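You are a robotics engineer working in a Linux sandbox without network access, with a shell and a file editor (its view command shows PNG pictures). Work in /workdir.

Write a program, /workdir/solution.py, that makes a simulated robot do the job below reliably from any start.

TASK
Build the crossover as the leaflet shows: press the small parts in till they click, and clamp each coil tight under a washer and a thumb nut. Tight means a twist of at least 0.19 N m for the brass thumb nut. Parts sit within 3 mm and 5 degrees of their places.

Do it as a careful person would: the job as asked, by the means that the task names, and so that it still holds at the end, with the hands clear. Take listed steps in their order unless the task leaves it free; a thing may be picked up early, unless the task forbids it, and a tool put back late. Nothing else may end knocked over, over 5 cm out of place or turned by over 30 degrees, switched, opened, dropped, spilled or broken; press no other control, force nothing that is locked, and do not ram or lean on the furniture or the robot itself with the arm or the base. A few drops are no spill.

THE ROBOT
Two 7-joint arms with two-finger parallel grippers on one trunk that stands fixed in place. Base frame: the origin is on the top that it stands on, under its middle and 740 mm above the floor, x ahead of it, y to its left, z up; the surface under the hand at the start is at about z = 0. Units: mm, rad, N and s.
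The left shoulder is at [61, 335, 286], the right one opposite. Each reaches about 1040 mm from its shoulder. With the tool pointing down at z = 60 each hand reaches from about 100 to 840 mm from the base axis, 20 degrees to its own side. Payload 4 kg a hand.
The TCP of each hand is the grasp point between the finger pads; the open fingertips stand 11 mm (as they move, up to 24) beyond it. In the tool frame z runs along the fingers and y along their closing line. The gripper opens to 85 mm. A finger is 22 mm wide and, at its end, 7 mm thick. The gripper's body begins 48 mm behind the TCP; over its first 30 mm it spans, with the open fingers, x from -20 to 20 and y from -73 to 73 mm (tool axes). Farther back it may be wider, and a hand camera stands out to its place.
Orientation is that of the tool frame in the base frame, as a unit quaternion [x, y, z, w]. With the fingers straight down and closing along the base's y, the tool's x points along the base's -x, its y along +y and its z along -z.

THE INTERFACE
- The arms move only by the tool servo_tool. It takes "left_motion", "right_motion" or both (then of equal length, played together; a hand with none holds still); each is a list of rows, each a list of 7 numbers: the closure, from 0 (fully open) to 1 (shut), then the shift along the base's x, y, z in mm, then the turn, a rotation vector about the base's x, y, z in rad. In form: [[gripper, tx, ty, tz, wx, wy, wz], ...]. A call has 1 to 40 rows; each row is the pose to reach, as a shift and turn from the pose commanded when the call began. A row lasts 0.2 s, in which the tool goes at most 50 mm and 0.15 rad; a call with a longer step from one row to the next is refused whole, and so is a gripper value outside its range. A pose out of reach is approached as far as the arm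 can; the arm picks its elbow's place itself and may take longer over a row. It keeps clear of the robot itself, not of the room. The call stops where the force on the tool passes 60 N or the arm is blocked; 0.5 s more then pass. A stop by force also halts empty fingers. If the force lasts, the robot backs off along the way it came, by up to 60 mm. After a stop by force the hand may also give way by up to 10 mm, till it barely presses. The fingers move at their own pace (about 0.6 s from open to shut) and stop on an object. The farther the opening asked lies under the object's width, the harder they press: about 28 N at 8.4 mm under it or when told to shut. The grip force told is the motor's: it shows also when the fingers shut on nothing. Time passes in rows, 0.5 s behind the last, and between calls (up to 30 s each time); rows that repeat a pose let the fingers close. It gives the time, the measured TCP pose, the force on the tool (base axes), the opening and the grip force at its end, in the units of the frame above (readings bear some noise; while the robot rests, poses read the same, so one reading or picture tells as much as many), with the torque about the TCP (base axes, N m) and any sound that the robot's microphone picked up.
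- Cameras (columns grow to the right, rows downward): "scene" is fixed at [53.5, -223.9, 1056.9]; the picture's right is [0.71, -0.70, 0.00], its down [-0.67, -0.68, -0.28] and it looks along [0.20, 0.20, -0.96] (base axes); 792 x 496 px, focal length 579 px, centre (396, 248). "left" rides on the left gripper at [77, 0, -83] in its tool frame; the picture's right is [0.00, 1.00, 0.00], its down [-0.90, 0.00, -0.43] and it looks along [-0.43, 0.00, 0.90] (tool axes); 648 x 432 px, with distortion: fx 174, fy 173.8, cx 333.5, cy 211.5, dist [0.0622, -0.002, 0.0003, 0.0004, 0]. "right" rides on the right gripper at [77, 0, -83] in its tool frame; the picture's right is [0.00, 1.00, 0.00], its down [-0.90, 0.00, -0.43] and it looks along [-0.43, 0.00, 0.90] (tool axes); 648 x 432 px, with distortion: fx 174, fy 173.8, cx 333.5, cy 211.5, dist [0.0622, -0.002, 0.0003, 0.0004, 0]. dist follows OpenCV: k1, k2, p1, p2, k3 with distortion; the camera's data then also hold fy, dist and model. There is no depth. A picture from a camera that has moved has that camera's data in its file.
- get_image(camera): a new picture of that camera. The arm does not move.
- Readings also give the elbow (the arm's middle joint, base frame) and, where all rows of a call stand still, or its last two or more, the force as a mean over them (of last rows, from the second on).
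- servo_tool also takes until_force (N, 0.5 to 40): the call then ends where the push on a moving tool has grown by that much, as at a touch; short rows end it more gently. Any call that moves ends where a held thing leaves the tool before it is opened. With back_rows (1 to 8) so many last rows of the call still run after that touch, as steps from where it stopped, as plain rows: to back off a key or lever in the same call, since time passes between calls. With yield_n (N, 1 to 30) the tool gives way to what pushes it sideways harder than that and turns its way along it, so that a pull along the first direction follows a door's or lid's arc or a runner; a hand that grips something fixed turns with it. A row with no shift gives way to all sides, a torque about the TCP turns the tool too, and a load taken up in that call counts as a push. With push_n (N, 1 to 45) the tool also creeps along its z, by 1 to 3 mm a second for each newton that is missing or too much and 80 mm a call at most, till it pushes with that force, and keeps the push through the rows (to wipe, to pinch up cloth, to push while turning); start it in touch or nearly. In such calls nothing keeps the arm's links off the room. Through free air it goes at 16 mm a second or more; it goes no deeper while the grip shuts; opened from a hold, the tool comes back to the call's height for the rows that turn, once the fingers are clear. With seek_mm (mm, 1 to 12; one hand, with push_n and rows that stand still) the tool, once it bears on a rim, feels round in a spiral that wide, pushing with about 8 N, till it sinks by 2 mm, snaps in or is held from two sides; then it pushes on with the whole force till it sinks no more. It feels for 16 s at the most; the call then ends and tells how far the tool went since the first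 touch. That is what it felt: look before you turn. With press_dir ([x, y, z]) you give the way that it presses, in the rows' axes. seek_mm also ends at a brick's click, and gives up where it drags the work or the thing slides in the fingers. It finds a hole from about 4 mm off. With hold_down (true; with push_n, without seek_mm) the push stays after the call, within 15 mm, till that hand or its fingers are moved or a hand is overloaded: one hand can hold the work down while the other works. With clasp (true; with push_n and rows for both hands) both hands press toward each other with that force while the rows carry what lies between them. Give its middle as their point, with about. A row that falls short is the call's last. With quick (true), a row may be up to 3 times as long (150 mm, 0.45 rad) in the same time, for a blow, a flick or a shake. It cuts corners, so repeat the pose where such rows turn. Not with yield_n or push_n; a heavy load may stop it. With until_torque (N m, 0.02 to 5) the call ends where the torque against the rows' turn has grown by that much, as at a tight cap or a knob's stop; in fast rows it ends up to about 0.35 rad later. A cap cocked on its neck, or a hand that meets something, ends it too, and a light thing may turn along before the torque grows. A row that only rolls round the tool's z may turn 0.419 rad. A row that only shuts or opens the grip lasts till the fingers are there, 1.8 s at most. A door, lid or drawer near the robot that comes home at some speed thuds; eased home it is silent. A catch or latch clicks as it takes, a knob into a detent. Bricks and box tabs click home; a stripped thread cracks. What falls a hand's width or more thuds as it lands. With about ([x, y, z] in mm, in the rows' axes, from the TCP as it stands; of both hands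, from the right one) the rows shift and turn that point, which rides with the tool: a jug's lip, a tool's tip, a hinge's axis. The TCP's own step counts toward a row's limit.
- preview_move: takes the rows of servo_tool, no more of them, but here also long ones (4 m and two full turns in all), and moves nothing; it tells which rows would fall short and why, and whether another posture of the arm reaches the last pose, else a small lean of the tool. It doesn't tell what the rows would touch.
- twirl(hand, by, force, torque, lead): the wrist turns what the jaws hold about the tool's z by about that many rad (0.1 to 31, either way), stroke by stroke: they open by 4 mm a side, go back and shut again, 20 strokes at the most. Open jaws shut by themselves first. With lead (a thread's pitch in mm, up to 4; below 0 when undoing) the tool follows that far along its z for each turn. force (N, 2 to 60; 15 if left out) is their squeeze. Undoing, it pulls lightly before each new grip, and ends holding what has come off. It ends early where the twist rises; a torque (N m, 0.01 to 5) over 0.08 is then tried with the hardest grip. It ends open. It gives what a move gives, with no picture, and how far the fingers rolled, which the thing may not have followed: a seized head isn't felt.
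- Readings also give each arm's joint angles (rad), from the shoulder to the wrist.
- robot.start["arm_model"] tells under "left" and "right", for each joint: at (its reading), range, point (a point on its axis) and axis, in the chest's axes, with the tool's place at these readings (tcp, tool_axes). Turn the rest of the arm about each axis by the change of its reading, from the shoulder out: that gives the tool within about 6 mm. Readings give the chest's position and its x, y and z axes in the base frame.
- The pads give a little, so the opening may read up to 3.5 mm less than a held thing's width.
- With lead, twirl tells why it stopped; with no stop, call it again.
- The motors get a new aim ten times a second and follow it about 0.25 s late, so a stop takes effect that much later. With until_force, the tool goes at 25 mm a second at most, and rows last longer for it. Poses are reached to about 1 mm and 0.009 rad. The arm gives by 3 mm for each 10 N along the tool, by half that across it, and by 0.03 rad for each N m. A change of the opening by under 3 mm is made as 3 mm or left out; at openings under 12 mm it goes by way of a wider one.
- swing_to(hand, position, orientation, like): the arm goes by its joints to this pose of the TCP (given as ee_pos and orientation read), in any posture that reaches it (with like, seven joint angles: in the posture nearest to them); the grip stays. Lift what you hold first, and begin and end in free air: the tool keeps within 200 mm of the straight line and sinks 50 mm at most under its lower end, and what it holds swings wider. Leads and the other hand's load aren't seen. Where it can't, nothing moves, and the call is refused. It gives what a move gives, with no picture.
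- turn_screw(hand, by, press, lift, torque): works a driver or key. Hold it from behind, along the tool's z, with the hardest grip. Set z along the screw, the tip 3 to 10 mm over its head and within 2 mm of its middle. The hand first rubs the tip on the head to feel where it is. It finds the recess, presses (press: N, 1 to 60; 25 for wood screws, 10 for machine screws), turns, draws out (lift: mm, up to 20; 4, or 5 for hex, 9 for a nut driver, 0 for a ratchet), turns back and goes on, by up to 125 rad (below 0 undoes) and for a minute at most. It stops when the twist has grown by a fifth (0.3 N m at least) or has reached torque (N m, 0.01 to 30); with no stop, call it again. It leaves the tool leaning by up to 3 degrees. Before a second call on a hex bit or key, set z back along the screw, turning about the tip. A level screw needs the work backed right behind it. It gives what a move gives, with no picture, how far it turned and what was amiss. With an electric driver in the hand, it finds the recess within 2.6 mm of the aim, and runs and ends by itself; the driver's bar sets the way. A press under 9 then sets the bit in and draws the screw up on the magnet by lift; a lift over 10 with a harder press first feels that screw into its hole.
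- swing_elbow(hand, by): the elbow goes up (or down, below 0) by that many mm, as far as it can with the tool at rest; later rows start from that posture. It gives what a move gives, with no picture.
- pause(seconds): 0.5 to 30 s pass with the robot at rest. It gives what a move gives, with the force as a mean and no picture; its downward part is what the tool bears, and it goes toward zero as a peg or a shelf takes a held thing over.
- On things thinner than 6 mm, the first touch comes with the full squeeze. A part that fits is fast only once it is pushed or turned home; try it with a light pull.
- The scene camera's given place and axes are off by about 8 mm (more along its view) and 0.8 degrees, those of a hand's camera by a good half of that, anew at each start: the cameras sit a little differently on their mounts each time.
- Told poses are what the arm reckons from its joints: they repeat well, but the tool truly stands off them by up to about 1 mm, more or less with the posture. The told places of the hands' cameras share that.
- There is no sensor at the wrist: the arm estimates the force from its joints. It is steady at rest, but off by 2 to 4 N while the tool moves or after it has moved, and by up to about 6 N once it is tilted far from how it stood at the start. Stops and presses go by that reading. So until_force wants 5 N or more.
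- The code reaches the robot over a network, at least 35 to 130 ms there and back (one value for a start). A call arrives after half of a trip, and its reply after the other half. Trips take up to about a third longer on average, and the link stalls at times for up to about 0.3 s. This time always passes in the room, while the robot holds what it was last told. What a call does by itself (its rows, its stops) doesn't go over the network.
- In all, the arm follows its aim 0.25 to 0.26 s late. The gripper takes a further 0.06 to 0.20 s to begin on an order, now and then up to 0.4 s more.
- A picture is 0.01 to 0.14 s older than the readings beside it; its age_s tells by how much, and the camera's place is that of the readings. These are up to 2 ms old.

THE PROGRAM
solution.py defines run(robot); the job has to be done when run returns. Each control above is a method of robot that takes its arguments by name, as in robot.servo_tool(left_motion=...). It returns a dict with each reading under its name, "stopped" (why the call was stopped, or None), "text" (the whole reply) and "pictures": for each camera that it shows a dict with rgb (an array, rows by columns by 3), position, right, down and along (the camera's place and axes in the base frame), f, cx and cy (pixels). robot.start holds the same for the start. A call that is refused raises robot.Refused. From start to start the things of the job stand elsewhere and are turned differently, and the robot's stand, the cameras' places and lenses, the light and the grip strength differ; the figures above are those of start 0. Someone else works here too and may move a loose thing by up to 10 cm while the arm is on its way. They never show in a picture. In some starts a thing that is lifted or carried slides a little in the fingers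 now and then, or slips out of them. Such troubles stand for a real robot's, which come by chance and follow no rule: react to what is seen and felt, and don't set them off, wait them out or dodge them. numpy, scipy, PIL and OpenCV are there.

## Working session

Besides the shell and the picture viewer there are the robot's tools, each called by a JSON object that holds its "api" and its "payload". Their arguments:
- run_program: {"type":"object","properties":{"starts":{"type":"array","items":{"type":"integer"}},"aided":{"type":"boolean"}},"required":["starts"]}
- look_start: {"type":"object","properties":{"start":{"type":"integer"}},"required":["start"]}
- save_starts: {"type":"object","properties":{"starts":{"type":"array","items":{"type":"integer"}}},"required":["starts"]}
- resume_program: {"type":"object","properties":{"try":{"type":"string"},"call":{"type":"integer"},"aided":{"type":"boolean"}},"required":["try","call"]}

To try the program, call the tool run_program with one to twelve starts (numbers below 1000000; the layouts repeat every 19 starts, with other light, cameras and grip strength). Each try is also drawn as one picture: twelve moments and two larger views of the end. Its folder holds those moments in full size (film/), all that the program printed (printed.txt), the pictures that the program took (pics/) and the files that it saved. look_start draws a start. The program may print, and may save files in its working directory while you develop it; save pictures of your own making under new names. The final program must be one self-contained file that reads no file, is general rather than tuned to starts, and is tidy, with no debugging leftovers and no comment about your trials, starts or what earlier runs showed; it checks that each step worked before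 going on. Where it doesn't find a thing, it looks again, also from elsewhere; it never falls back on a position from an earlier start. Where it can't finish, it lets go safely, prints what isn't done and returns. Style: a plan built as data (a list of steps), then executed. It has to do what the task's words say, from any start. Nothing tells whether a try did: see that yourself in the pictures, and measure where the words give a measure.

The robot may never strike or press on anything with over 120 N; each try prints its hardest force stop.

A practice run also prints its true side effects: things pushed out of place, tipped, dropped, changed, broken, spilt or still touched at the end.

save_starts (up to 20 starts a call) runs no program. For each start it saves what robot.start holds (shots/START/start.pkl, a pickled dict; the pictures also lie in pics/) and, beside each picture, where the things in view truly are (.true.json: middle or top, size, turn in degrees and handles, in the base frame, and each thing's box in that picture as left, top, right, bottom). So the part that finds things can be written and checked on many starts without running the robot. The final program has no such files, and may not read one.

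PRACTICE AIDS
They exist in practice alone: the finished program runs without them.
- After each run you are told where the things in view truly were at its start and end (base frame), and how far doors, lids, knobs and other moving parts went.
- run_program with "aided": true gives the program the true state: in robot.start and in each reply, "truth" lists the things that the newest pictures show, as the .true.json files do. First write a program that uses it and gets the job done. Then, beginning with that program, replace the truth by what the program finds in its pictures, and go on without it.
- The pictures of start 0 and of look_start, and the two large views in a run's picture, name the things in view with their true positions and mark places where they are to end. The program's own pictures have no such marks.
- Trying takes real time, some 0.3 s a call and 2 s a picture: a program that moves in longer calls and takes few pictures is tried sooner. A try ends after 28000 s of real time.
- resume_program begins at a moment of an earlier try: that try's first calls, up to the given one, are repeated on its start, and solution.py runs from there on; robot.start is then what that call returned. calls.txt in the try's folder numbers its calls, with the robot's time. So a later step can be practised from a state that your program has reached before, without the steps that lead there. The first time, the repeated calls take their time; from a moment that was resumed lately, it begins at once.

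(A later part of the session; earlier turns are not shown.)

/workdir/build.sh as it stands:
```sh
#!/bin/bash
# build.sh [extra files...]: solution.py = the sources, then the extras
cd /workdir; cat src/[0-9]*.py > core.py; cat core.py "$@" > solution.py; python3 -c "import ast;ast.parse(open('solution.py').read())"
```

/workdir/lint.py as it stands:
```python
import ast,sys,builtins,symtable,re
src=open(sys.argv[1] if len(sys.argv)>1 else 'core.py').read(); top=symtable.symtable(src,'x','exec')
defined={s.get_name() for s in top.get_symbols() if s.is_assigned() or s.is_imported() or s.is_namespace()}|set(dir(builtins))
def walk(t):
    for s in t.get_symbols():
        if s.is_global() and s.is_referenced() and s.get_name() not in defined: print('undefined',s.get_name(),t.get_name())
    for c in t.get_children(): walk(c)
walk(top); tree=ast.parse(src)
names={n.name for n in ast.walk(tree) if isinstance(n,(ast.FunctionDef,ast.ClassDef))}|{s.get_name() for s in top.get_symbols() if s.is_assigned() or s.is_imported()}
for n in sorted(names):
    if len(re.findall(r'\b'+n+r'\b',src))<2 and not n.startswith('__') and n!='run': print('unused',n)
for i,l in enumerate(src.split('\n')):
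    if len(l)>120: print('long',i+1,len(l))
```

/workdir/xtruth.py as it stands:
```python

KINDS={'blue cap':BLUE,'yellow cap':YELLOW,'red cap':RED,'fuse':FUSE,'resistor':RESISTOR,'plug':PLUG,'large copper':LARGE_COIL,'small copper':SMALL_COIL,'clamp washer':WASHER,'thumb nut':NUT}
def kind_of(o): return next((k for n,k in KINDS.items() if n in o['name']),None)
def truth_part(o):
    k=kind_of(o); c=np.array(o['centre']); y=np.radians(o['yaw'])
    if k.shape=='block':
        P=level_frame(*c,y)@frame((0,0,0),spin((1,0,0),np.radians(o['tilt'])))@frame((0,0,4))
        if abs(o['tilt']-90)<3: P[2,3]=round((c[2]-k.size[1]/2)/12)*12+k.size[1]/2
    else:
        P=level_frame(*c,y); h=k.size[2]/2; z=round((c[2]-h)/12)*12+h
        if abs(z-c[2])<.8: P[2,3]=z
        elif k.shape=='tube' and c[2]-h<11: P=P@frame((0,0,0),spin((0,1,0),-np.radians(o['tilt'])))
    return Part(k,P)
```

```bash
cd /workdir; grep -E '^   pick|TROUBLE|INSPECT|^-- |DRAG|DROP' runs/043_start123/trace.txt | cut -c1-150; grep -A14 DRAG runs/043_start123/trace.txt | grep -E 'drag' | grep -v swing | cut -c1-280 | head -24
```

```text
-- 12 thumb nut t=912 view 0 call 503
    INSPECT thumb nut 5 0.96  [   6. -155.    8.] [-0.  0.  1.] true[-0.4  0.2 -0.5] tilt 0 2s
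   pick left at [185.  64.   8.] yaw/tilt [0.89 0.  ] w 26 gap 7.0 rank 5.0 rest None
    DROP thumb nut [-105.    1.   39.]
TROUBLE dropped
    INSPECT thumb nut 5 0.97 awk [-105.    1.   20.] [ 0. -0.  1.] true[-0.   0.5 -0.5] tilt 0 2s
    DRAG left thumb nut [-105.    1.   20.] [-14.  14.   0.] [342.74 176.87  87.09   0.     0.     0.  ]
    INSPECT thumb nut 5 0.86 awk [-117.   15.   20.] [0. 0. 1.] true[ 0.9  0.2 -0.4] tilt 0 2s
   pick right at [355. 187.  20.] yaw/tilt [-4.41  0.  ] w 26 gap 3.3 rank 3.3 rest [210. 110.]
    INSPECT thumb nut 5 1.01  [ -41. -130.    8.] [0. 0. 1.] true[ 0.3  0.1 -0.5] tilt 0 2s
   pick left at [210. 111.   8.] yaw/tilt [-2.22  0.  ] w 26 gap 7.0 rank 5.0 rest None
    DROP thumb nut [-57.   2.  39.]
TROUBLE dropped
    INSPECT thumb nut 5 0.96 awk [-56.   3.  20.] [-0. -0.  1.] true[-0.6  0.2 -0.6] tilt 0 2s
    DRAG left thumb nut [-56.   3.  20.] [18. -8.  0.] [341.38 123.66  87.09   0.     0.     0.  ]
    INSPECT thumb nut 5 0.96 awk [-39.  -3.  20.] [ 0. -0.  1.] true[ 0.8  0.9 -0.4] tilt 0 2s
   pick right at [337. 109.  20.] yaw/tilt [1.55 0.  ] w 26 gap 4.1 rank 4.0 rest [210.  30.]
    INSPECT thumb nut 5 0.89  [  41. -131.    8.] [0. 0. 1.] true[ 0.8  0.  -0.4] tilt 0 2s
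   pick right at [209.  29.   8.] yaw/tilt [-1.12  0.  ] w 26 gap 7.0 rank 5.0 rest None
    DROP thumb nut [59. 14. 39.]
TROUBLE dropped
    INSPECT thumb nut 5 0.88 awk [59. 15. 20.] [0. 0. 1.] true[-0.2  1.3 -0.5] tilt 0 2s
   pick right at [355.  11.  20.] yaw/tilt [-3.28  0.  ] w 26 gap 1.8 rank 0.7 rest [210.  30.]
    INSPECT thumb nut 5 0.86  [  41. -131.    8.] [ 0. -0.  1.] true[ 0.7  0.3 -0.4] tilt 0 2s
   pick right at [209.  28.   8.] yaw/tilt [-0.85  0.  ] w 26 gap 7.0 rank 5.0 rest None
    DROP thumb nut [-104.  -44.   33.]
TROUBLE dropped
    INSPECT thumb nut 5 1.00 awk [-104.  -45.   20.] [-0. -0.  1.] true[ 0.1  0.3 -0.5] tilt 0 2s
    DRAG left thumb nut [-104.  -45.   20.] [-11.   5.   0.] [295.86 176.89  87.09   0.     0.     0.  ]
    INSPECT thumb nut 5 0.92 awk [-112.  -39.   20.] [-0. -0.  1.] true[-0.   0.6 -0.5] tilt 0 2s
   pick right at [301. 182.  20.] yaw/tilt [-4.29  0.  ] w 26 gap 4.1 rank 2.2 rest [210. 110.]
    INSPECT thumb nut 5 1.01  [ -41. -130.    8.] [-0. -0.  1.] true[-0.4  0.8 -0.5] tilt 0 2s
   pick left at [210. 111.   8.] yaw/tilt [-2.29  0.  ] w 26 gap 7.0 rank 5.0 rest None
550 1018.2 [13.1] l set_opening<drive<drag (1, array([1., 0., 0., 0., 0., 0., 0.]))  -> [408.8  106.9  104.6    0.02  -0.1    0.01] j7 2.6 w 0.0 F [0.2, -1.4, 0.3] Tz -0.2   
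552 1020.7 [0.5] l go<drive<drag (1, array([ 1.,  0.,  0., -9.,  0.,  0.,  0.]))  -> [342.4 177.   86.8  -0.    0.   -0. ] j7 2.6 w 0.0 F [-2.9, 1.2, 0.1] Tz -0.13   
553 1021.6 [0.6] l go<drag<do (2, array([  1.,   0.,   0., -26.,   0.,   0.,   0.]))  -> [342.7 176.9  60.8  -0.    0.   -0. ] j7 2.6 w 0.0 F [-0.5, 1.4, 0.7] Tz -0.16   
554 1023.6 [2.8] l feel_to<drag (7, array([  1.,   0.,   0., -17.,   0.,   0.,   0.])) {'until_force': 8} -> [342.6 177.2  50.9  -0.    0.    0. ] j7 2.6 w 0.0 F [-0.7, -0.2, 0.9] Tz -0.13 stopped in row 7 (left hand): the force on the tool changed by as much as was asked; the co
555 1025.5 [5.4] l drag<do (7, array([ 1.  , 14.14, 14.14,  0.  ,  0.  ,  0.  ,  0.  ])) {'push_n': 10} -> [356.7  189.    50.9   -0.01   0.    -0.01] j7 2.7 w 0.0 F [-1.9, -2.2, 9.5] Tz -0.17   
556 1026.8 [1.8] l rise<drag<do (4, array([ 1.,  0.,  0., 36.,  0.,  0.,  0.]))  -> [356.9 190.8  82.8  -0.    0.   -0. ] j7 2.6 w 0.0 F [-1.8, 1.6, -0.9] Tz -0.25   
626 1181.1 [12.3] l set_opening<drive<drag (1, array([1., 0., 0., 0., 0., 0., 0.]))  -> [277.9   30.3  104.3   -2.75  -0.1   -0.  ] j7 -1.6 w 0.0 F [-0.4, 0.4, -0.6] Tz -0.16   
629 1195.0 [0.7] l go<drive<drag (1, array([ 1.,  0.,  0., -9.,  0.,  0.,  0.]))  -> [341.4 123.5  87.1   0.    0.   -0. ] j7 2.5 w 0.0 F [-1.2, 1.5, -1.5] Tz -0.09   
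630 1196.0 [0.6] l go<drag<do (2, array([  1.,   0.,   0., -26.,   0.,   0.,   0.]))  -> [340.7  123.8   60.7    0.01   0.    -0.  ] j7 2.5 w 0.0 F [-1.8, 0.1, -1.3] Tz -0.26   
631 1198.0 [2.6] l feel_to<drag (7, array([  1.,   0.,   0., -17.,   0.,   0.,   0.])) {'until_force': 8} -> [341.5 123.1  50.7   0.    0.   -0. ] j7 2.5 w 0.0 F [-2.2, -0.2, -0.9] Tz -0.2 stopped in row 7 (left hand): the force on the tool changed by as much as was asked; the co
632 1200.0 [4.6] l drag<do (7, array([  1.  ,  -7.65, -18.48,   0.  ,   0.  ,   0.  ,   0.  ])) {'push_n': 10} -> [335.3  105.9   50.7    0.01   0.01  -0.  ] j7 2.4 w 0.0 F [-0.4, 2.9, 8.7] Tz -0.07   
633 1201.1 [1.3] l rise<drag<do (3, array([ 1.,  0.,  0., 36.,  0.,  0.,  0.]))  -> [333.8  104.8   83.2    0.01   0.    -0.  ] j7 2.4 w 0.0 F [-2.5, 0.0, 0.2] Tz -0.06   
754 1466.2 [12.7] l set_opening<drive<drag (1, array([1., 0., 0., 0., 0., 0., 0.]))  -> [252.9   50.   104.6   -2.24  -0.1    0.  ] j7 -2.1 w 0.0 F [-1.5, -0.3, 1.4] Tz -0.17   
757 1481.7 [0.6] l go<drive<drag (1, array([ 1.,  0.,  0., -9.,  0.,  0.,  0.]))  -> [295.5 177.7  86.7   0.   -0.    0. ] j7 2.5 w 0.0 F [-1.0, -0.1, -1.4] Tz -0.11   
758 1482.7 [0.6] l go<drag<do (2, array([  1.,   0.,   0., -26.,   0.,   0.,   0.]))  -> [295.5 177.6  60.9   0.   -0.    0. ] j7 2.5 w 0.0 F [-1.0, -0.8, -0.8] Tz -0.02   
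759 1484.6 [2.7] l feel_to<drag (7, array([  1.,   0.,   0., -17.,   0.,   0.,   0.])) {'until_force': 8} -> [295.5 177.6  50.9  -0.   -0.    0. ] j7 2.5 w 0.0 F [-0.5, 0.1, 0.6] Tz -0.14 stopped in row 7 (left hand): the force on the tool changed by as much as was asked; the com
760 1486.0 [3.6] l drag<do (4, array([ 1.  ,  4.59, 11.09,  0.  ,  0.  ,  0.  ,  0.  ])) {'push_n': 10} -> [301.1  186.    50.8    0.    -0.    -0.01] j7 2.6 w 0.0 F [-1.5, -3.8, 6.2] Tz -0.22   
761 1487.1 [1.5] l rise<drag<do (3, array([ 1.,  0.,  0., 36.,  0.,  0.,  0.]))  -> [299.9 188.   83.7   0.   -0.   -0. ] j7 2.6 w 0.0 F [-1.1, 0.0, -1.9] Tz -0.25   
```

```bash
cd /workdir && rm -rf src_bak8 && cp -r src src_bak8 && ./build.sh xtruth.py xlog.py xspy.py && python3 lint.py; df -h . | tail -1
```

```text
/dev/vda        252G  9.6G   72G  12% /
```

{"api": "run_program", "payload": {"starts": [124,125,126,127,128,129,130,131,132,133,134,135]}}

```text
start 124: the program ran to its end; ended at 1121 s after 438 calls; force stops 0; side effects: none; picture: runs/044_start124/film.png
truly, at the start (base frame, mm): large copper coil middle [482.0, 283.0, 13.0], turned -178.0 degrees; nylon clamp washer middle [309.0, 249.0, 4.0], turned 41.0 degrees; small copper coil middle [265.0, 148.0, 10.0], turned 66.0 degrees; nylon clamp washer middle [270.0, 356.0, 4.0], turned -45.0 degrees; brass thumb nut middle [405.0, 266.0, 8.0], turned -67.0 degrees; brass thumb nut middle [357.0, 180.0, 8.0], turned 31.0 degrees; red capacitor middle [409.0, -313.0, 25.0], turned 22.0 degrees; yellow capacitor middle [311.0, -288.0, 22.0], turned 166.0 degrees; blue capacitor middle [252.0, -419.0, 8.0], turned 24.0 degrees; cartridge fuse middle [161.0, -45.0, 6.0], turned 105.0 degrees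; ceramic resistor middle [563.0, -376.0, 7.0], turned -11.0 degrees; ceramic resistor middle [357.0, -419.0, 7.0], turned -138.0 degrees; terminal plug middle [199.0, -197.0, 8.0], turned 28.0 degrees; terminal plug middle [175.0, -338.0, 8.0], turned 123.0 degrees; leaflet middle [567.0, -24.0, 133.0], turned -87.0 degrees; crossover board middle [340.0, -30.0, 27.0], turned -90.0 degrees
truly, at the end (base frame, mm): large copper coil middle [377.0, 50.0, 25.0], turned 137.0 degrees; nylon clamp washer middle [378.0, 51.0, 42.0], turned 41.0 degrees; small copper coil middle [384.0, -111.0, 22.0], turned 66.0 degrees; nylon clamp washer middle [384.0, -111.0, 36.0], turned 23.0 degrees; brass thumb nut middle [384.0, -111.0, 47.0], turned 66.0 degrees; brass thumb nut middle [378.0, 51.0, 53.0], turned -63.0 degrees; red capacitor middle [398.0, -29.0, 29.0], turned 90.0 degrees; yellow capacitor middle [352.0, -29.0, 26.0], turned -90.0 degrees; blue capacitor middle [311.0, -30.0, 24.0], turned -90.0 degrees; cartridge fuse middle [282.0, -111.0, 22.0], turned 90.0 degrees; ceramic resistor middle [328.0, -111.0, 25.0], turned -90.0 degrees; ceramic resistor middle [319.0, 51.0, 25.0], turned -90.0 degrees; terminal plug middle [273.0, -30.0, 26.0], turned -90.0 degrees; terminal plug middle [276.0, 51.0, 26.0], turned -90.0 degrees; deflector board middle [290.0, -594.0, 50.0], turned 0.0 degrees; tall thumb nut middle [399.0, 782.0, 79.0], turned -90.0 degrees
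The crossover is built.
real 1706 s; sim 1120.8

start 125: the program ran to its end; ended at 1825 s after 923 calls; force stops 0; side effects: none; picture: runs/044_start125/film.png
truly, at the start (base frame, mm): large copper coil middle [251.0, 324.0, 13.0], turned 31.0 degrees; nylon clamp washer middle [150.0, 48.0, 4.0], turned -59.0 degrees; small copper coil middle [429.0, 459.0, 10.0], turned -15.0 degrees; nylon clamp washer middle [48.0, 238.0, 4.0], turned -32.0 degrees; brass thumb nut middle [353.0, 319.0, 8.0], turned 51.0 degrees; brass thumb nut middle [176.0, 232.0, 8.0], turned -105.0 degrees; red capacitor middle [512.0, -237.0, 13.0], turned 103.0 degrees; yellow capacitor middle [281.0, -226.0, 22.0], turned 173.0 degrees; blue capacitor middle [185.0, 95.0, 8.0], turned 179.0 degrees; cartridge fuse middle [299.0, -337.0, 6.0], turned -11.0 degrees; ceramic resistor middle [169.0, -29.0, 7.0], turned 51.0 degrees; ceramic resistor middle [128.0, -229.0, 7.0], turned -161.0 degrees; terminal plug middle [136.0, -159.0, 8.0], turned -38.0 degrees; terminal plug middle [78.0, -23.0, 8.0], turned 122.0 degrees; spine board middle [340.0, -386.0, 50.0], turned 0.0 degrees; end board middle [340.0, -422.0, 50.0], turned 0.0 degrees
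truly, at the end (base frame, mm): large copper coil middle [378.0, 150.0, 25.0], turned 77.0 degrees; nylon clamp washer middle [150.0, 48.0, 4.0], turned -59.0 degrees; small copper coil middle [413.0, 270.0, 10.0], turned -46.0 degrees; nylon clamp washer middle [48.0, 238.0, 4.0], turned -32.0 degrees; brass thumb nut middle [353.0, 319.0, 8.0], turned 51.0 degrees; brass thumb nut middle [176.0, 232.0, 8.0], turned -105.0 degrees; red capacitor middle [398.0, 71.0, 29.0], turned -90.0 degrees; yellow capacitor middle [352.0, 70.0, 26.0], turned 90.0 degrees; blue capacitor middle [311.0, 70.0, 24.0], turned 90.0 degrees; cartridge fuse middle [282.0, -12.0, 22.0], turned -90.0 degrees; ceramic resistor middle [319.0, 150.0, 24.0], turned 90.0 degrees; ceramic resistor middle [328.0, -12.0, 24.0], turned 90.0 degrees; terminal plug middle [273.0, 71.0, 26.0], turned -90.0 degrees; terminal plug middle [276.0, 151.0, 26.0], turned 90.0 degrees; deflector board middle [290.0, -494.0, 50.0], turned 0.0 degrees; beech brace post middle [410.0, -494.0, 50.0], turned 90.0 degrees
OUT: the terminal plug slipped out of the fingers
OUT: the terminal plug slipped out of the fingers
right stud: the small coil slipped out of the fingers
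right stud: the small coil slipped out of the fingers
right stud: the small coil slipped out of the fingers
Stopped: the small coil could not be fitted
Not done: small coil at right stud
Not done: washer at left stud
Not done: washer at right stud
Not done: thumb nut at left stud
Not done: thumb nut at right stud
real 2252 s; sim 1824.5

start 126: the program ran to its end; ended at 1586 s after 616 calls; force stops 0; side effects: none; picture: runs/044_start126/film.png
truly, at the start (base frame, mm): large copper coil middle [205.0, 391.0, 13.0], turned -135.0 degrees; nylon clamp washer middle [78.0, -71.0, 4.0], turned -109.0 degrees; nylon clamp washer middle [174.0, 315.0, 4.0], turned 45.0 degrees; brass thumb nut middle [204.0, 190.0, 8.0], turned -25.0 degrees; brass thumb nut middle [112.0, 150.0, 8.0], turned -135.0 degrees; red capacitor middle [613.0, -98.0, 13.0], turned -114.0 degrees; yellow capacitor middle [549.0, -232.0, 10.0], turned 37.0 degrees; blue capacitor middle [330.0, -295.0, 8.0], turned 174.0 degrees; cartridge fuse middle [626.0, -182.0, 6.0], turned 86.0 degrees; ceramic resistor middle [525.0, -306.0, 7.0], turned 129.0 degrees; ceramic resistor middle [463.0, -37.0, 7.0], turned -168.0 degrees; terminal plug middle [156.0, -197.0, 8.0], turned -172.0 degrees; terminal plug middle [316.0, -361.0, 8.0], turned -122.0 degrees; leaflet middle [444.0, 181.0, 133.0], turned -45.0 degrees; crossover board middle [262.0, 7.0, 27.0], turned -45.0 degrees; spine board middle [584.0, -315.0, 50.0], turned 45.0 degrees
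truly, at the end (base frame, mm): large copper coil middle [232.0, 91.0, 25.0], turned -128.0 degrees; nylon clamp washer middle [232.0, 91.0, 42.0], turned -131.0 degrees; small copper coil middle [351.0, -20.0, 22.0], turned 65.0 degrees; nylon clamp washer middle [350.0, -20.0, 36.0], turned 135.0 degrees; brass thumb nut middle [232.0, 91.0, 53.0], turned 38.0 degrees; brass thumb nut middle [351.0, -20.0, 47.0], turned -114.0 degrees; red capacitor middle [302.0, 48.0, 29.0], turned -45.0 degrees; yellow capacitor middle [270.0, 16.0, 26.0], turned 135.0 degrees; blue capacitor middle [241.0, -13.0, 24.0], turned -45.0 degrees; cartridge fuse middle [278.0, -92.0, 22.0], turned 135.0 degrees; ceramic resistor middle [311.0, -59.0, 25.0], turned -45.0 degrees; ceramic resistor middle [190.0, 49.0, 24.0], turned -45.0 degrees; terminal plug middle [160.0, 18.0, 26.0], turned -45.0 degrees; terminal plug middle [214.0, -40.0, 26.0], turned 135.0 degrees
left stud: the fingers didn't get the large coil squarely
The crossover is built.
real 2485 s; sim 1585.9

start 127: the program ran to its end; ended at 1196 s after 476 calls; force stops 0; side effects: none; picture: runs/044_start127/film.png
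truly, at the start (base frame, mm): large copper coil middle [351.0, 200.0, 13.0], turned -33.0 degrees; nylon clamp washer middle [156.0, 129.0, 4.0], turned 115.0 degrees; small copper coil middle [93.0, 42.0, 10.0], turned -49.0 degrees; nylon clamp washer middle [492.0, 350.0, 4.0], turned 169.0 degrees; brass thumb nut middle [291.0, 322.0, 8.0], turned 94.0 degrees; brass thumb nut middle [421.0, 237.0, 8.0], turned -67.0 degrees; red capacitor middle [362.0, -385.0, 13.0], turned 47.0 degrees; yellow capacitor middle [440.0, -382.0, 10.0], turned -97.0 degrees; blue capacitor middle [480.0, -318.0, 8.0], turned -29.0 degrees; cartridge fuse middle [194.0, -362.0, 6.0], turned -74.0 degrees; ceramic resistor middle [471.0, 84.0, 7.0], turned -82.0 degrees; terminal plug middle [210.0, 18.0, 8.0], turned -159.0 degrees; terminal plug middle [135.0, -60.0, 8.0], turned 8.0 degrees; leaflet middle [594.0, 79.0, 133.0], turned -90.0 degrees; spine board middle [340.0, -436.0, 50.0], turned 0.0 degrees; end board middle [340.0, -472.0, 50.0], turned 0.0 degrees
truly, at the end (base frame, mm): large copper coil middle [378.0, 101.0, 25.0], turned -56.0 degrees; nylon clamp washer middle [378.0, 100.0, 42.0], turned -155.0 degrees; small copper coil middle [383.0, -61.0, 22.0], turned -117.0 degrees; nylon clamp washer middle [384.0, -61.0, 36.0], turned 79.0 degrees; brass thumb nut middle [384.0, -62.0, 47.0], turned 138.0 degrees; brass thumb nut middle [378.0, 100.0, 53.0], turned -87.0 degrees; red capacitor middle [398.0, 19.0, 29.0], turned 90.0 degrees; yellow capacitor middle [352.0, 20.0, 26.0], turned -90.0 degrees; blue capacitor middle [311.0, 21.0, 24.0], turned 90.0 degrees; cartridge fuse middle [282.0, -63.0, 22.0], turned -90.0 degrees; ceramic resistor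 middle [319.0, 100.0, 24.0], turned -90.0 degrees; ceramic resistor middle [328.0, -62.0, 24.0], turned -90.0 degrees; terminal plug middle [276.0, 100.0, 26.0], turned -90.0 degrees; terminal plug middle [273.0, 20.0, 26.0], turned -90.0 degrees; deflector board middle [290.0, -544.0, 50.0], turned 0.0 degrees; long divider middle [340.0, -508.0, 50.0], turned 0.0 degrees
The crossover is built.
real 1866 s; sim 1196.1

start 128: the program ran to its end; ended at 1281 s after 519 calls; force stops 0; side effects: none; picture: runs/044_start128/film.png
truly, at the start (base frame, mm): large copper coil middle [203.0, 72.0, 13.0], turned -156.0 degrees; nylon clamp washer middle [210.0, 458.0, 4.0], turned -97.0 degrees; small copper coil middle [533.0, 469.0, 10.0], turned -31.0 degrees; nylon clamp washer middle [305.0, 293.0, 4.0], turned -42.0 degrees; brass thumb nut middle [471.0, 286.0, 8.0], turned 59.0 degrees; brass thumb nut middle [508.0, 395.0, 8.0], turned -81.0 degrees; red capacitor middle [235.0, -16.0, 13.0], turned 74.0 degrees; yellow capacitor middle [406.0, -254.0, 10.0], turned 145.0 degrees; blue capacitor middle [296.0, -145.0, 20.0], turned 87.0 degrees; cartridge fuse middle [457.0, -157.0, 18.0], turned 109.0 degrees; ceramic resistor middle [182.0, -65.0, 7.0], turned 89.0 degrees; ceramic resistor middle [203.0, -177.0, 7.0], turned -102.0 degrees; terminal plug middle [652.0, -192.0, 8.0], turned 95.0 degrees; terminal plug middle [319.0, -265.0, 8.0], turned 7.0 degrees; spine board middle [390.0, -336.0, 50.0], turned 0.0 degrees; leaflet middle [645.0, 125.0, 133.0], turned -89.0 degrees
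truly, at the end (base frame, mm): large copper coil middle [428.0, 200.0, 25.0], turned -156.0 degrees; nylon clamp washer middle [434.0, 39.0, 36.0], turned -52.0 degrees; small copper coil middle [434.0, 38.0, 22.0], turned -76.0 degrees; nylon clamp washer middle [428.0, 201.0, 42.0], turned 62.0 degrees; brass thumb nut middle [428.0, 200.0, 53.0], turned -41.0 degrees; brass thumb nut middle [434.0, 38.0, 47.0], turned 3.0 degrees; red capacitor middle [448.0, 121.0, 29.0], turned 90.0 degrees; yellow capacitor middle [402.0, 120.0, 26.0], turned -90.0 degrees; blue capacitor middle [361.0, 121.0, 24.0], turned 90.0 degrees; cartridge fuse middle [332.0, 39.0, 22.0], turned -90.0 degrees; ceramic resistor middle [369.0, 201.0, 24.0], turned 90.0 degrees; ceramic resistor middle [378.0, 38.0, 25.0], turned -90.0 degrees; terminal plug middle [323.0, 120.0, 26.0], turned -90.0 degrees; terminal plug middle [326.0, 201.0, 26.0], turned 90.0 degrees; mortised side panel middle [390.0, -670.0, 8.0], turned -90.0 degrees; deflector board middle [340.0, -444.0, 50.0], turned 0.0 degrees
15 uF: the red capacitor slipped out of the fingers
The crossover is built.
real 1995 s; sim 1280.7

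start 129: the program ran to its end; ended at 1384 s after 557 calls; force stops 0; side effects: none; picture: runs/044_start129/film.png
truly, at the start (base frame, mm): large copper coil middle [360.0, 285.0, 13.0], turned 71.0 degrees; nylon clamp washer middle [211.0, 252.0, 4.0], turned 127.0 degrees; small copper coil middle [333.0, 454.0, 10.0], turned 3.0 degrees; nylon clamp washer middle [274.0, 115.0, 4.0], turned -8.0 degrees; brass thumb nut middle [495.0, 349.0, 8.0], turned 65.0 degrees; brass thumb nut middle [284.0, 250.0, 8.0], turned -54.0 degrees; red capacitor middle [285.0, -298.0, 20.0], turned 91.0 degrees; yellow capacitor middle [229.0, -234.0, 10.0], turned -17.0 degrees; blue capacitor middle [519.0, -193.0, 8.0], turned 107.0 degrees; cartridge fuse middle [463.0, -267.0, 18.0], turned 10.0 degrees; ceramic resistor middle [482.0, -104.0, 7.0], turned 171.0 degrees; ceramic resistor middle [225.0, -9.0, 7.0], turned -169.0 degrees; terminal plug middle [593.0, -287.0, 8.0], turned 118.0 degrees; terminal plug middle [143.0, -127.0, 8.0], turned -158.0 degrees; spine board middle [390.0, -386.0, 50.0], turned 0.0 degrees; end board middle [390.0, -422.0, 50.0], turned 0.0 degrees
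truly, at the end (base frame, mm): large copper coil middle [428.0, 150.0, 25.0], turned 4.0 degrees; nylon clamp washer middle [434.0, -12.0, 36.0], turned -166.0 degrees; small copper coil middle [434.0, -12.0, 22.0], turned -37.0 degrees; nylon clamp washer middle [428.0, 150.0, 42.0], turned -8.0 degrees; brass thumb nut middle [434.0, -12.0, 47.0], turned -29.0 degrees; brass thumb nut middle [428.0, 150.0, 53.0], turned -58.0 degrees; red capacitor middle [448.0, 69.0, 29.0], turned 90.0 degrees; yellow capacitor middle [402.0, 70.0, 26.0], turned -90.0 degrees; blue capacitor middle [361.0, 71.0, 24.0], turned -90.0 degrees; cartridge fuse middle [332.0, -11.0, 22.0], turned 90.0 degrees; ceramic resistor middle [378.0, -11.0, 24.0], turned -90.0 degrees; ceramic resistor middle [369.0, 151.0, 24.0], turned -90.0 degrees; terminal plug middle [323.0, 71.0, 26.0], turned -90.0 degrees; terminal plug middle [326.0, 150.0, 26.0], turned -90.0 degrees; deflector board middle [340.0, -494.0, 50.0], turned 0.0 degrees; mortised side panel middle [390.0, -720.0, 8.0], turned -90.0 degrees
right stud: the small coil slipped out of the fingers
The crossover is built.
real 2200 s; sim 1384.1

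start 130: the program ran to its end; ended at 1217 s after 473 calls; force stops 0; side effects: none; picture: runs/044_start130/film.png
truly, at the start (base frame, mm): large copper coil middle [409.0, 328.0, 13.0], turned 80.0 degrees; nylon clamp washer middle [270.0, 250.0, 4.0], turned -131.0 degrees; small copper coil middle [360.0, 149.0, 10.0], turned -18.0 degrees; nylon clamp washer middle [172.0, 79.0, 4.0], turned -57.0 degrees; brass thumb nut middle [153.0, 133.0, 8.0], turned -38.0 degrees; brass thumb nut middle [126.0, 265.0, 8.0], turned -156.0 degrees; red capacitor middle [195.0, -239.0, 13.0], turned -70.0 degrees; yellow capacitor middle [353.0, -414.0, 10.0], turned 113.0 degrees; blue capacitor middle [466.0, -400.0, 8.0], turned -120.0 degrees; cartridge fuse middle [290.0, -345.0, 18.0], turned -155.0 degrees; ceramic resistor middle [106.0, -62.0, 7.0], turned -109.0 degrees; ceramic resistor middle [513.0, -318.0, 7.0], turned -17.0 degrees; terminal plug middle [216.0, -79.0, 8.0], turned -135.0 degrees; terminal plug middle [297.0, -204.0, 8.0], turned 12.0 degrees; leaflet middle [591.0, -2.0, 133.0], turned -89.0 degrees; spine board middle [340.0, -486.0, 50.0], turned 0.0 degrees
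truly, at the end (base frame, mm): large copper coil middle [378.0, 50.0, 25.0], turned 35.0 degrees; nylon clamp washer middle [384.0, -112.0, 36.0], turned -63.0 degrees; small copper coil middle [384.0, -112.0, 22.0], turned -40.0 degrees; nylon clamp washer middle [378.0, 49.0, 42.0], turned -34.0 degrees; brass thumb nut middle [378.0, 50.0, 53.0], turned -42.0 degrees; brass thumb nut middle [384.0, -112.0, 47.0], turned -112.0 degrees; red capacitor middle [398.0, -31.0, 29.0], turned -90.0 degrees; yellow capacitor middle [352.0, -30.0, 26.0], turned 90.0 degrees; blue capacitor middle [311.0, -29.0, 24.0], turned 90.0 degrees; cartridge fuse middle [282.0, -113.0, 22.0], turned 90.0 degrees; ceramic resistor middle [319.0, 50.0, 24.0], turned -90.0 degrees; ceramic resistor middle [328.0, -112.0, 24.0], turned -90.0 degrees; terminal plug middle [276.0, 50.0, 26.0], turned -90.0 degrees; terminal plug middle [273.0, -30.0, 26.0], turned -90.0 degrees; deflector board middle [290.0, -594.0, 50.0], turned 0.0 degrees; long divider middle [340.0, -558.0, 50.0], turned 0.0 degrees
The crossover is built.
real 1946 s; sim 1216.8

start 131: the program ran to its end; ended at 1250 s after 493 calls; force stops 0; side effects: none; picture: runs/044_start131/film.png
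truly, at the start (base frame, mm): large copper coil middle [473.0, 301.0, 13.0], turned -67.0 degrees; nylon clamp washer middle [320.0, 453.0, 4.0], turned 99.0 degrees; small copper coil middle [423.0, 392.0, 10.0], turned -94.0 degrees; nylon clamp washer middle [277.0, 240.0, 4.0], turned -30.0 degrees; brass thumb nut middle [266.0, 409.0, 8.0], turned -14.0 degrees; brass thumb nut middle [157.0, 147.0, 8.0], turned 79.0 degrees; red capacitor middle [200.0, -281.0, 13.0], turned 57.0 degrees; yellow capacitor middle [225.0, 74.0, 10.0], turned -78.0 degrees; blue capacitor middle [320.0, -130.0, 20.0], turned -129.0 degrees; cartridge fuse middle [167.0, -151.0, 6.0], turned 63.0 degrees; ceramic resistor middle [411.0, -100.0, 7.0], turned -9.0 degrees; ceramic resistor middle [383.0, -316.0, 7.0], turned 148.0 degrees; terminal plug middle [546.0, -273.0, 8.0], turned -82.0 degrees; terminal plug middle [169.0, -73.0, 8.0], turned -49.0 degrees; leaflet middle [578.0, 4.0, 133.0], turned -86.0 degrees; crossover board middle [340.0, 70.0, 27.0], turned -90.0 degrees
truly, at the end (base frame, mm): large copper coil middle [378.0, 151.0, 25.0], turned -90.0 degrees; nylon clamp washer middle [383.0, -11.0, 36.0], turned 8.0 degrees; small copper coil middle [383.0, -12.0, 22.0], turned -117.0 degrees; nylon clamp washer middle [377.0, 150.0, 42.0], turned 82.0 degrees; brass thumb nut middle [384.0, -12.0, 47.0], turned 28.0 degrees; brass thumb nut middle [378.0, 150.0, 53.0], turned 140.0 degrees; red capacitor middle [398.0, 70.0, 29.0], turned 90.0 degrees; yellow capacitor middle [352.0, 70.0, 26.0], turned -90.0 degrees; blue capacitor middle [311.0, 71.0, 24.0], turned -90.0 degrees; cartridge fuse middle [282.0, -12.0, 22.0], turned 90.0 degrees;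 ceramic resistor middle [319.0, 151.0, 24.0], turned -90.0 degrees; ceramic resistor middle [328.0, -12.0, 24.0], turned 90.0 degrees; terminal plug middle [276.0, 150.0, 26.0], turned -90.0 degrees; terminal plug middle [273.0, 71.0, 26.0], turned -90.0 degrees; deflector board middle [290.0, -494.0, 50.0], turned 0.0 degrees; beech brace post middle [410.0, -494.0, 50.0], turned 90.0 degrees
OUT: the terminal plug slipped out of the fingers
The crossover is built.
real 1982 s; sim 1249.6

start 132: the program ran to its end; ended at 1082 s after 444 calls; force stops 0; side effects: none; picture: runs/044_start132/film.png
truly, at the start (base frame, mm): large copper coil middle [534.0, 337.0, 13.0], turned -177.0 degrees; nylon clamp washer middle [369.0, 240.0, 4.0], turned -98.0 degrees; small copper coil middle [287.0, 200.0, 10.0], turned 139.0 degrees; nylon clamp washer middle [432.0, 310.0, 4.0], turned -119.0 degrees; brass thumb nut middle [203.0, -35.0, 8.0], turned -79.0 degrees; brass thumb nut middle [402.0, 191.0, 8.0], turned -34.0 degrees; red capacitor middle [444.0, -262.0, 25.0], turned -154.0 degrees; yellow capacitor middle [367.0, -363.0, 10.0], turned 171.0 degrees; blue capacitor middle [563.0, -326.0, 8.0], turned -158.0 degrees; cartridge fuse middle [219.0, -79.0, 6.0], turned -3.0 degrees; ceramic resistor middle [110.0, -155.0, 7.0], turned 23.0 degrees; ceramic resistor middle [199.0, -174.0, 7.0], turned 106.0 degrees; terminal plug middle [569.0, -382.0, 8.0], turned -173.0 degrees; terminal plug middle [558.0, -240.0, 8.0], turned 139.0 degrees; crossover board middle [390.0, 20.0, 27.0], turned -90.0 degrees; leaflet middle [617.0, 14.0, 133.0], turned -85.0 degrees
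truly, at the end (base frame, mm): large copper coil middle [427.0, 100.0, 25.0], turned 143.0 degrees; nylon clamp washer middle [428.0, 100.0, 42.0], turned -97.0 degrees; small copper coil middle [433.0, -62.0, 22.0], turned 117.0 degrees; nylon clamp washer middle [433.0, -62.0, 36.0], turned -119.0 degrees; brass thumb nut middle [434.0, -62.0, 47.0], turned -38.0 degrees; brass thumb nut middle [428.0, 100.0, 53.0], turned -61.0 degrees; red capacitor middle [448.0, 21.0, 29.0], turned -90.0 degrees; yellow capacitor middle [402.0, 20.0, 26.0], turned -90.0 degrees; blue capacitor middle [361.0, 21.0, 24.0], turned -90.0 degrees; cartridge fuse middle [332.0, -61.0, 22.0], turned 90.0 degrees; ceramic resistor middle [378.0, -62.0, 24.0], turned -90.0 degrees; ceramic resistor middle [369.0, 100.0, 24.0], turned -90.0 degrees; terminal plug middle [326.0, 100.0, 26.0], turned -90.0 degrees; terminal plug middle [323.0, 20.0, 26.0], turned -90.0 degrees; deflector board middle [340.0, -544.0, 50.0], turned 0.0 degrees; long divider middle [390.0, -508.0, 50.0], turned 0.0 degrees
left stud: the large coil slipped out of the fingers
The crossover is built.
real 1805 s; sim 1082.3

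start 133: the program ran to its end; ended at 1141 s after 448 calls; force stops 0; side effects: none; picture: runs/044_start133/film.png
truly, at the start (base frame, mm): large copper coil middle [207.0, 44.0, 13.0], turned 41.0 degrees; nylon clamp washer middle [429.0, 192.0, 4.0], turned -27.0 degrees; small copper coil middle [531.0, 335.0, 10.0], turned 8.0 degrees; nylon clamp washer middle [197.0, 178.0, 4.0], turned -165.0 degrees; brass thumb nut middle [485.0, 184.0, 8.0], turned 79.0 degrees; brass thumb nut middle [311.0, 302.0, 8.0], turned 37.0 degrees; red capacitor middle [482.0, -258.0, 25.0], turned -42.0 degrees; yellow capacitor middle [265.0, -360.0, 10.0], turned -149.0 degrees; blue capacitor middle [543.0, -306.0, 8.0], turned -144.0 degrees; cartridge fuse middle [226.0, -199.0, 6.0], turned -132.0 degrees; ceramic resistor middle [410.0, -376.0, 7.0], turned -151.0 degrees; ceramic resistor middle [131.0, -104.0, 7.0], turned -11.0 degrees; terminal plug middle [241.0, -134.0, 8.0], turned -97.0 degrees; terminal plug middle [416.0, -154.0, 8.0], turned 99.0 degrees; spine board middle [390.0, -436.0, 50.0], turned 0.0 degrees; end board middle [390.0, -472.0, 50.0], turned 0.0 degrees
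truly, at the end (base frame, mm): large copper coil middle [427.0, 100.0, 25.0], turned 19.0 degrees; nylon clamp washer middle [427.0, 100.0, 42.0], turned -28.0 degrees; small copper coil middle [434.0, -62.0, 22.0], turned -15.0 degrees; nylon clamp washer middle [433.0, -62.0, 36.0], turned -98.0 degrees; brass thumb nut middle [428.0, 100.0, 53.0], turned -36.0 degrees; brass thumb nut middle [434.0, -62.0, 47.0], turned 79.0 degrees; red capacitor middle [448.0, 21.0, 29.0], turned 90.0 degrees; yellow capacitor middle [402.0, 20.0, 26.0], turned -89.0 degrees; blue capacitor middle [361.0, 21.0, 24.0], turned -90.0 degrees; cartridge fuse middle [332.0, -63.0, 22.0], turned 90.0 degrees; ceramic resistor middle [369.0, 100.0, 24.0], turned -90.0 degrees; ceramic resistor middle [378.0, -62.0, 24.0], turned -90.0 degrees; terminal plug middle [326.0, 100.0, 26.0], turned 90.0 degrees; terminal plug middle [323.0, 20.0, 26.0], turned -90.0 degrees; deflector board middle [340.0, -544.0, 50.0], turned 0.0 degrees; long divider middle [390.0, -508.0, 50.0], turned 0.0 degrees
The crossover is built.
real 1809 s; sim 1141.0

start 134: the program ran to its end; ended at 1196 s after 493 calls; force stops 0; side effects: none; picture: runs/044_start134/film.png
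truly, at the start (base frame, mm): large copper coil middle [573.0, 322.0, 13.0], turned 1.0 degrees; nylon clamp washer middle [283.0, 225.0, 4.0], turned -77.0 degrees; small copper coil middle [181.0, 238.0, 10.0], turned 122.0 degrees; nylon clamp washer middle [245.0, 38.0, 4.0], turned -25.0 degrees; brass thumb nut middle [395.0, 264.0, 8.0], turned -106.0 degrees; brass thumb nut middle [319.0, 292.0, 8.0], turned 85.0 degrees; red capacitor middle [306.0, -364.0, 13.0], turned -52.0 degrees; yellow capacitor middle [396.0, -314.0, 22.0], turned -177.0 degrees; blue capacitor middle [210.0, -73.0, 8.0], turned 83.0 degrees; cartridge fuse middle [169.0, 91.0, 6.0], turned 129.0 degrees; ceramic resistor middle [369.0, -387.0, 7.0], turned -100.0 degrees; ceramic resistor middle [172.0, -183.0, 7.0], turned -140.0 degrees; terminal plug middle [172.0, -283.0, 8.0], turned -18.0 degrees; terminal plug middle [250.0, -107.0, 8.0], turned 179.0 degrees; leaflet middle [633.0, 0.0, 133.0], turned -90.0 degrees; spine board middle [390.0, -436.0, 50.0], turned 0.0 degrees
truly, at the end (base frame, mm): large copper coil middle [427.0, 100.0, 25.0], turned -21.0 degrees; nylon clamp washer middle [428.0, 100.0, 42.0], turned -55.0 degrees; small copper coil middle [433.0, -62.0, 22.0], turned -172.0 degrees; nylon clamp washer middle [433.0, -62.0, 36.0], turned -116.0 degrees; brass thumb nut middle [428.0, 100.0, 53.0], turned -137.0 degrees; brass thumb nut middle [434.0, -62.0, 47.0], turned -103.0 degrees; red capacitor middle [448.0, 20.0, 29.0], turned 90.0 degrees; yellow capacitor middle [402.0, 20.0, 26.0], turned -90.0 degrees; blue capacitor middle [361.0, 21.0, 24.0], turned 90.0 degrees; cartridge fuse middle [332.0, -62.0, 22.0], turned 90.0 degrees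; ceramic resistor middle [378.0, -62.0, 25.0], turned -90.0 degrees; terminal plug middle [323.0, 20.0, 26.0], turned -90.0 degrees; terminal plug middle [326.0, 100.0, 26.0], turned -90.0 degrees; deflector board middle [340.0, -544.0, 50.0], turned 0.0 degrees; long divider middle [390.0, -508.0, 50.0], turned 0.0 degrees; beech brace post middle [460.0, -544.0, 50.0], turned 90.0 degrees
right stud: the thumb nut slipped out of the fingers
The crossover is built.
real 1857 s; sim 1195.6

start 135: the program ran to its end; ended at 1213 s after 479 calls; force stops 0; side effects: none; picture: runs/044_start135/film.png
truly, at the start (base frame, mm): large copper coil middle [429.0, 313.0, 13.0], turned -39.0 degrees; nylon clamp washer middle [200.0, 248.0, 4.0], turned 100.0 degrees; small copper coil middle [563.0, 438.0, 10.0], turned -21.0 degrees; nylon clamp washer middle [266.0, 404.0, 4.0], turned -149.0 degrees; brass thumb nut middle [319.0, 371.0, 8.0], turned 130.0 degrees; brass thumb nut middle [204.0, 316.0, 8.0], turned 74.0 degrees; red capacitor middle [395.0, -23.0, 13.0], turned 1.0 degrees; yellow capacitor middle [217.0, -163.0, 10.0], turned 170.0 degrees; blue capacitor middle [262.0, 158.0, 8.0], turned 18.0 degrees; cartridge fuse middle [201.0, -42.0, 6.0], turned 19.0 degrees; ceramic resistor middle [574.0, -242.0, 7.0], turned -167.0 degrees; ceramic resistor middle [262.0, -288.0, 7.0], turned 128.0 degrees; terminal plug middle [334.0, -273.0, 8.0], turned -109.0 degrees; terminal plug middle [612.0, -104.0, 8.0], turned 47.0 degrees; spine board middle [390.0, -336.0, 50.0], turned 0.0 degrees; leaflet middle [627.0, 155.0, 133.0], turned -91.0 degrees
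truly, at the end (base frame, mm): large copper coil middle [427.0, 200.0, 25.0], turned -62.0 degrees; nylon clamp washer middle [427.0, 200.0, 42.0], turned -169.0 degrees; small copper coil middle [433.0, 38.0, 22.0], turned -89.0 degrees; nylon clamp washer middle [433.0, 38.0, 36.0], turned -149.0 degrees; brass thumb nut middle [428.0, 200.0, 53.0], turned 56.0 degrees; brass thumb nut middle [434.0, 38.0, 47.0], turned 137.0 degrees; red capacitor middle [448.0, 119.0, 29.0], turned -90.0 degrees; yellow capacitor middle [402.0, 120.0, 26.0], turned 90.0 degrees; blue capacitor middle [361.0, 119.0, 24.0], turned 90.0 degrees; cartridge fuse middle [332.0, 39.0, 22.0], turned 90.0 degrees; ceramic resistor middle [369.0, 200.0, 25.0], turned 90.0 degrees; ceramic resistor middle [378.0, 38.0, 24.0], turned -90.0 degrees; terminal plug middle [326.0, 200.0, 26.0], turned -90.0 degrees; mortised side panel middle [390.0, -670.0, 8.0], turned -90.0 degrees; deflector board middle [340.0, -444.0, 50.0], turned 0.0 degrees; long divider middle [390.0, -408.0, 50.0], turned 0.0 degrees
The crossover is built.
real 1850 s; sim 1212.9
```

```bash
cd /workdir; grep -A2000 -- '^-- 9' runs/044_start125/trace.txt | grep -E '^   pick|TROUBLE|INSPECT|^-- |DRAG|LEADS' | cut -c1-150; echo; grep -A600 -- '^-- 8' runs/044_start126/trace.txt | grep -E '^   pick|TROUBLE|INSPECT|^-- |DRAG' | cut -c1-150 | head -12
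```

```text
-- 9 small coil t=775 view 68 call 403
   pick left at [431. 460.  10.] yaw/tilt [-2.36  0.  ] w 42 gap 7.0 rank 5.0 rest None
TROUBLE the small coil slipped out of the fingers
    LEADS small coil [[-213.0, 98.0, 9.0], [-490.0, -88.0, 17.0]] 2s
    INSPECT small coil 5 1.10 awk [-213.   99.    9.] [-0.  0.  1.] None 2s
   pick left at [440. 282.   8.] yaw/tilt [-2.43  0.  ] w 42 gap 7.0 rank 5.0 rest [412. 269.]
    LEADS small coil [[-200.0, 69.0, 9.0]] 4s
    INSPECT small coil 5 1.08 awk [-200.   69.    9.] [0. 0. 1.] None 2s
   pick right at [411. 269.   8.] yaw/tilt [-4.01  0.  ] w 42 gap 7.0 rank 5.0 rest [412. 269.]
    LEADS small coil [[-199.0, 70.0, 9.0]] 3s
    INSPECT small coil 5 1.15 awk [-199.   70.   10.] [-0.  0.  1.] None 2s
   pick left at [411. 268.   8.] yaw/tilt [-2.27  0.  ] w 42 gap 7.0 rank 5.0 rest [412. 269.]
    LEADS small coil [[-201.0, 69.0, 9.0]] 4s
    INSPECT small coil 5 1.10 awk [-201.   70.   10.] [-0.  0.  1.] None 2s
   pick left at [411. 270.   8.] yaw/tilt [-2.35  0.  ] w 42 gap 7.0 rank 5.0 rest [412. 269.]
    LEADS small coil [[-200.0, 70.0, 9.0]] 4s
    INSPECT small coil 5 1.13 awk [-200.   70.    9.] [-0. -0.  1.] None 2s
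   pick left at [412. 269.   8.] yaw/tilt [-2.2  0. ] w 42 gap 7.0 rank 5.0 rest [412. 269.]
    LEADS small coil [[-200.0, 68.0, 9.0]] 4s
    INSPECT small coil 5 1.10 awk [-200.   69.    9.] [-0. -0.  1.] None 2s
   pick left at [410. 269.   8.] yaw/tilt [-2.36  0.  ] w 42 gap 7.0 rank 5.0 rest [412. 269.]
    LEADS small coil [[-200.0, 70.0, 9.0]] 4s
    INSPECT small coil 5 1.11 awk [-200.   70.    9.] [-0.  0.  1.] None 2s
   pick right at [412. 269.   8.] yaw/tilt [-4.  0.] w 42 gap 7.0 rank 5.0 rest [412. 269.]
    LEADS small coil [[-199.0, 70.0, 11.0]] 3s
    INSPECT small coil 5 1.12 awk [-199.   70.   10.] [-0.  0.  1.] None 3s
   pick right at [412. 268.   9.] yaw/tilt [-4.07  0.  ] w 42 gap 7.0 rank 5.0 rest [412. 269.]
    LEADS small coil [[-200.0, 70.0, 10.0]] 2s
    INSPECT small coil 5 1.11 awk [-200.   70.    9.] [-0. -0.  1.] None 2s
   pick right at [412. 269.   8.] yaw/tilt [-4.02  0.  ] w 42 gap 7.0 rank 5.0 rest [412. 269.]
    LEADS small coil [[-199.0, 71.0, 10.0]] 2s
    INSPECT small coil 5 1.14 awk [-199.   71.   10.] [-0.  0.  1.] None 2s
   pick right at [413. 269.   8.] yaw/tilt [-4.01  0.  ] w 42 gap 7.0 rank 5.0 rest [412. 269.]
    LEADS small coil [[-199.0, 71.0, 10.0]] 3s
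    INSPECT small coil 5 1.14 awk [-199.   70.    9.] [0. 0. 1.] None 2s
   pick right at [412. 269.   8.] yaw/tilt [-3.94  0.  ] w 42 gap 7.0 rank 5.0 rest [412. 269.]
    LEADS small coil [[-199.0, 70.0, 10.0]] 2s
    INSPECT small coil 5 1.12 awk [-199.   70.    9.] [-0.  0.  1.] None 2s
   pick right at [411. 268.   8.] yaw/tilt [-4.01  0.  ] w 42 gap 7.0 rank 5.0 rest [412. 269.]
    LEADS small coil [[-198.0, 70.0, 10.0]] 2s
    INSPECT small coil 5 1.13 awk [-199.   70.   10.] [-0.  0.  1.] None 2s
   pick left at [412. 268.   8.] yaw/tilt [-2.35  0.  ] w 42 gap 7.0 rank 5.0 rest [412. 269.]
TROUBLE the small coil slipped out of the fingers
    LEADS small coil [[-201.0, 66.0, 9.0]] 2s
    INSPECT small coil 5 1.12 awk [-202.   66.    9.] [-0.  0.  1.] None 2s
   pick right at [408. 271.   8.] yaw/tilt [-4.  0.] w 42 gap 7.0 rank 5.0 rest [412. 269.]
    LEADS small coil [[-200.0, 71.0, 9.0]] 3s
    INSPECT small coil 5 1.13 awk [-200.   71.   10.] [0. 0. 1.] None 2s
   pick right at [413. 269.   8.] yaw/tilt [-4.01  0.  ] w 42 gap 7.0 rank 5.0 rest [412. 269.]
    LEADS small coil [[-199.0, 70.0, 10.0]] 2s
    INSPECT small coil 5 1.13 awk [-199.   70.   10.] [-0.  0.  1.] None 2s
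   pick right at [411. 268.   9.] yaw/tilt [-4.23  0.  ] w 42 gap 7.0 rank 5.0 rest [412. 269.]
    LEADS small coil [[-199.0, 70.0, 11.0]] 2s
    INSPECT small coil 5 1.13 awk [-199.   70.    9.] [0. 0. 1.] None 2s
   pick right at [411. 269.   8.] yaw/tilt [-4.21  0.  ] w 42 gap 7.0 rank 5.0 rest [412. 269.]
TROUBLE the small coil slipped out of the fingers

-- 8 large coil t=612 view 50 call 324
    INSPECT large coil 1 0.00 awk [-303.  222.   41.] [ 0.3 -0.   1. ] None 1s
    INSPECT large coil 1 1.21 awk [-316.  235.    7.] [-0.3 -0.   1. ] None 1s
   pick right at [205. 396.   7.] yaw/tilt [-2.08 -0.3 ] w 54 gap 7.0 rank 4.7 rest [141. 226.]
TROUBLE the fingers didn't get the large coil squarely
    INSPECT large coil 1 0.99  [-313.  232.   13.] [-0. -0.  1.] None 1s
   pick right at [205. 392.  13.] yaw/tilt [-1.73 -0.3 ] w 54 gap 7.0 rank 4.7 rest [141. 226.]
   pick right at [141. 226.  13.] yaw/tilt [-1.96  0.  ] w 54 gap 6.0 rank 5.0 rest None
-- 9 small coil t=982 view 84 call 462
   pick right at [-106.  108.   10.] yaw/tilt [-2.75  0.6 ] w 42 gap 7.0 rank 4.3 rest [141. -57.]
   pick right at [141. -57.  10.] yaw/tilt [-1.96  0.  ] w 42 gap 7.0 rank 5.0 rest None
-- 10 washer t=1061 view 87 call 494
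```

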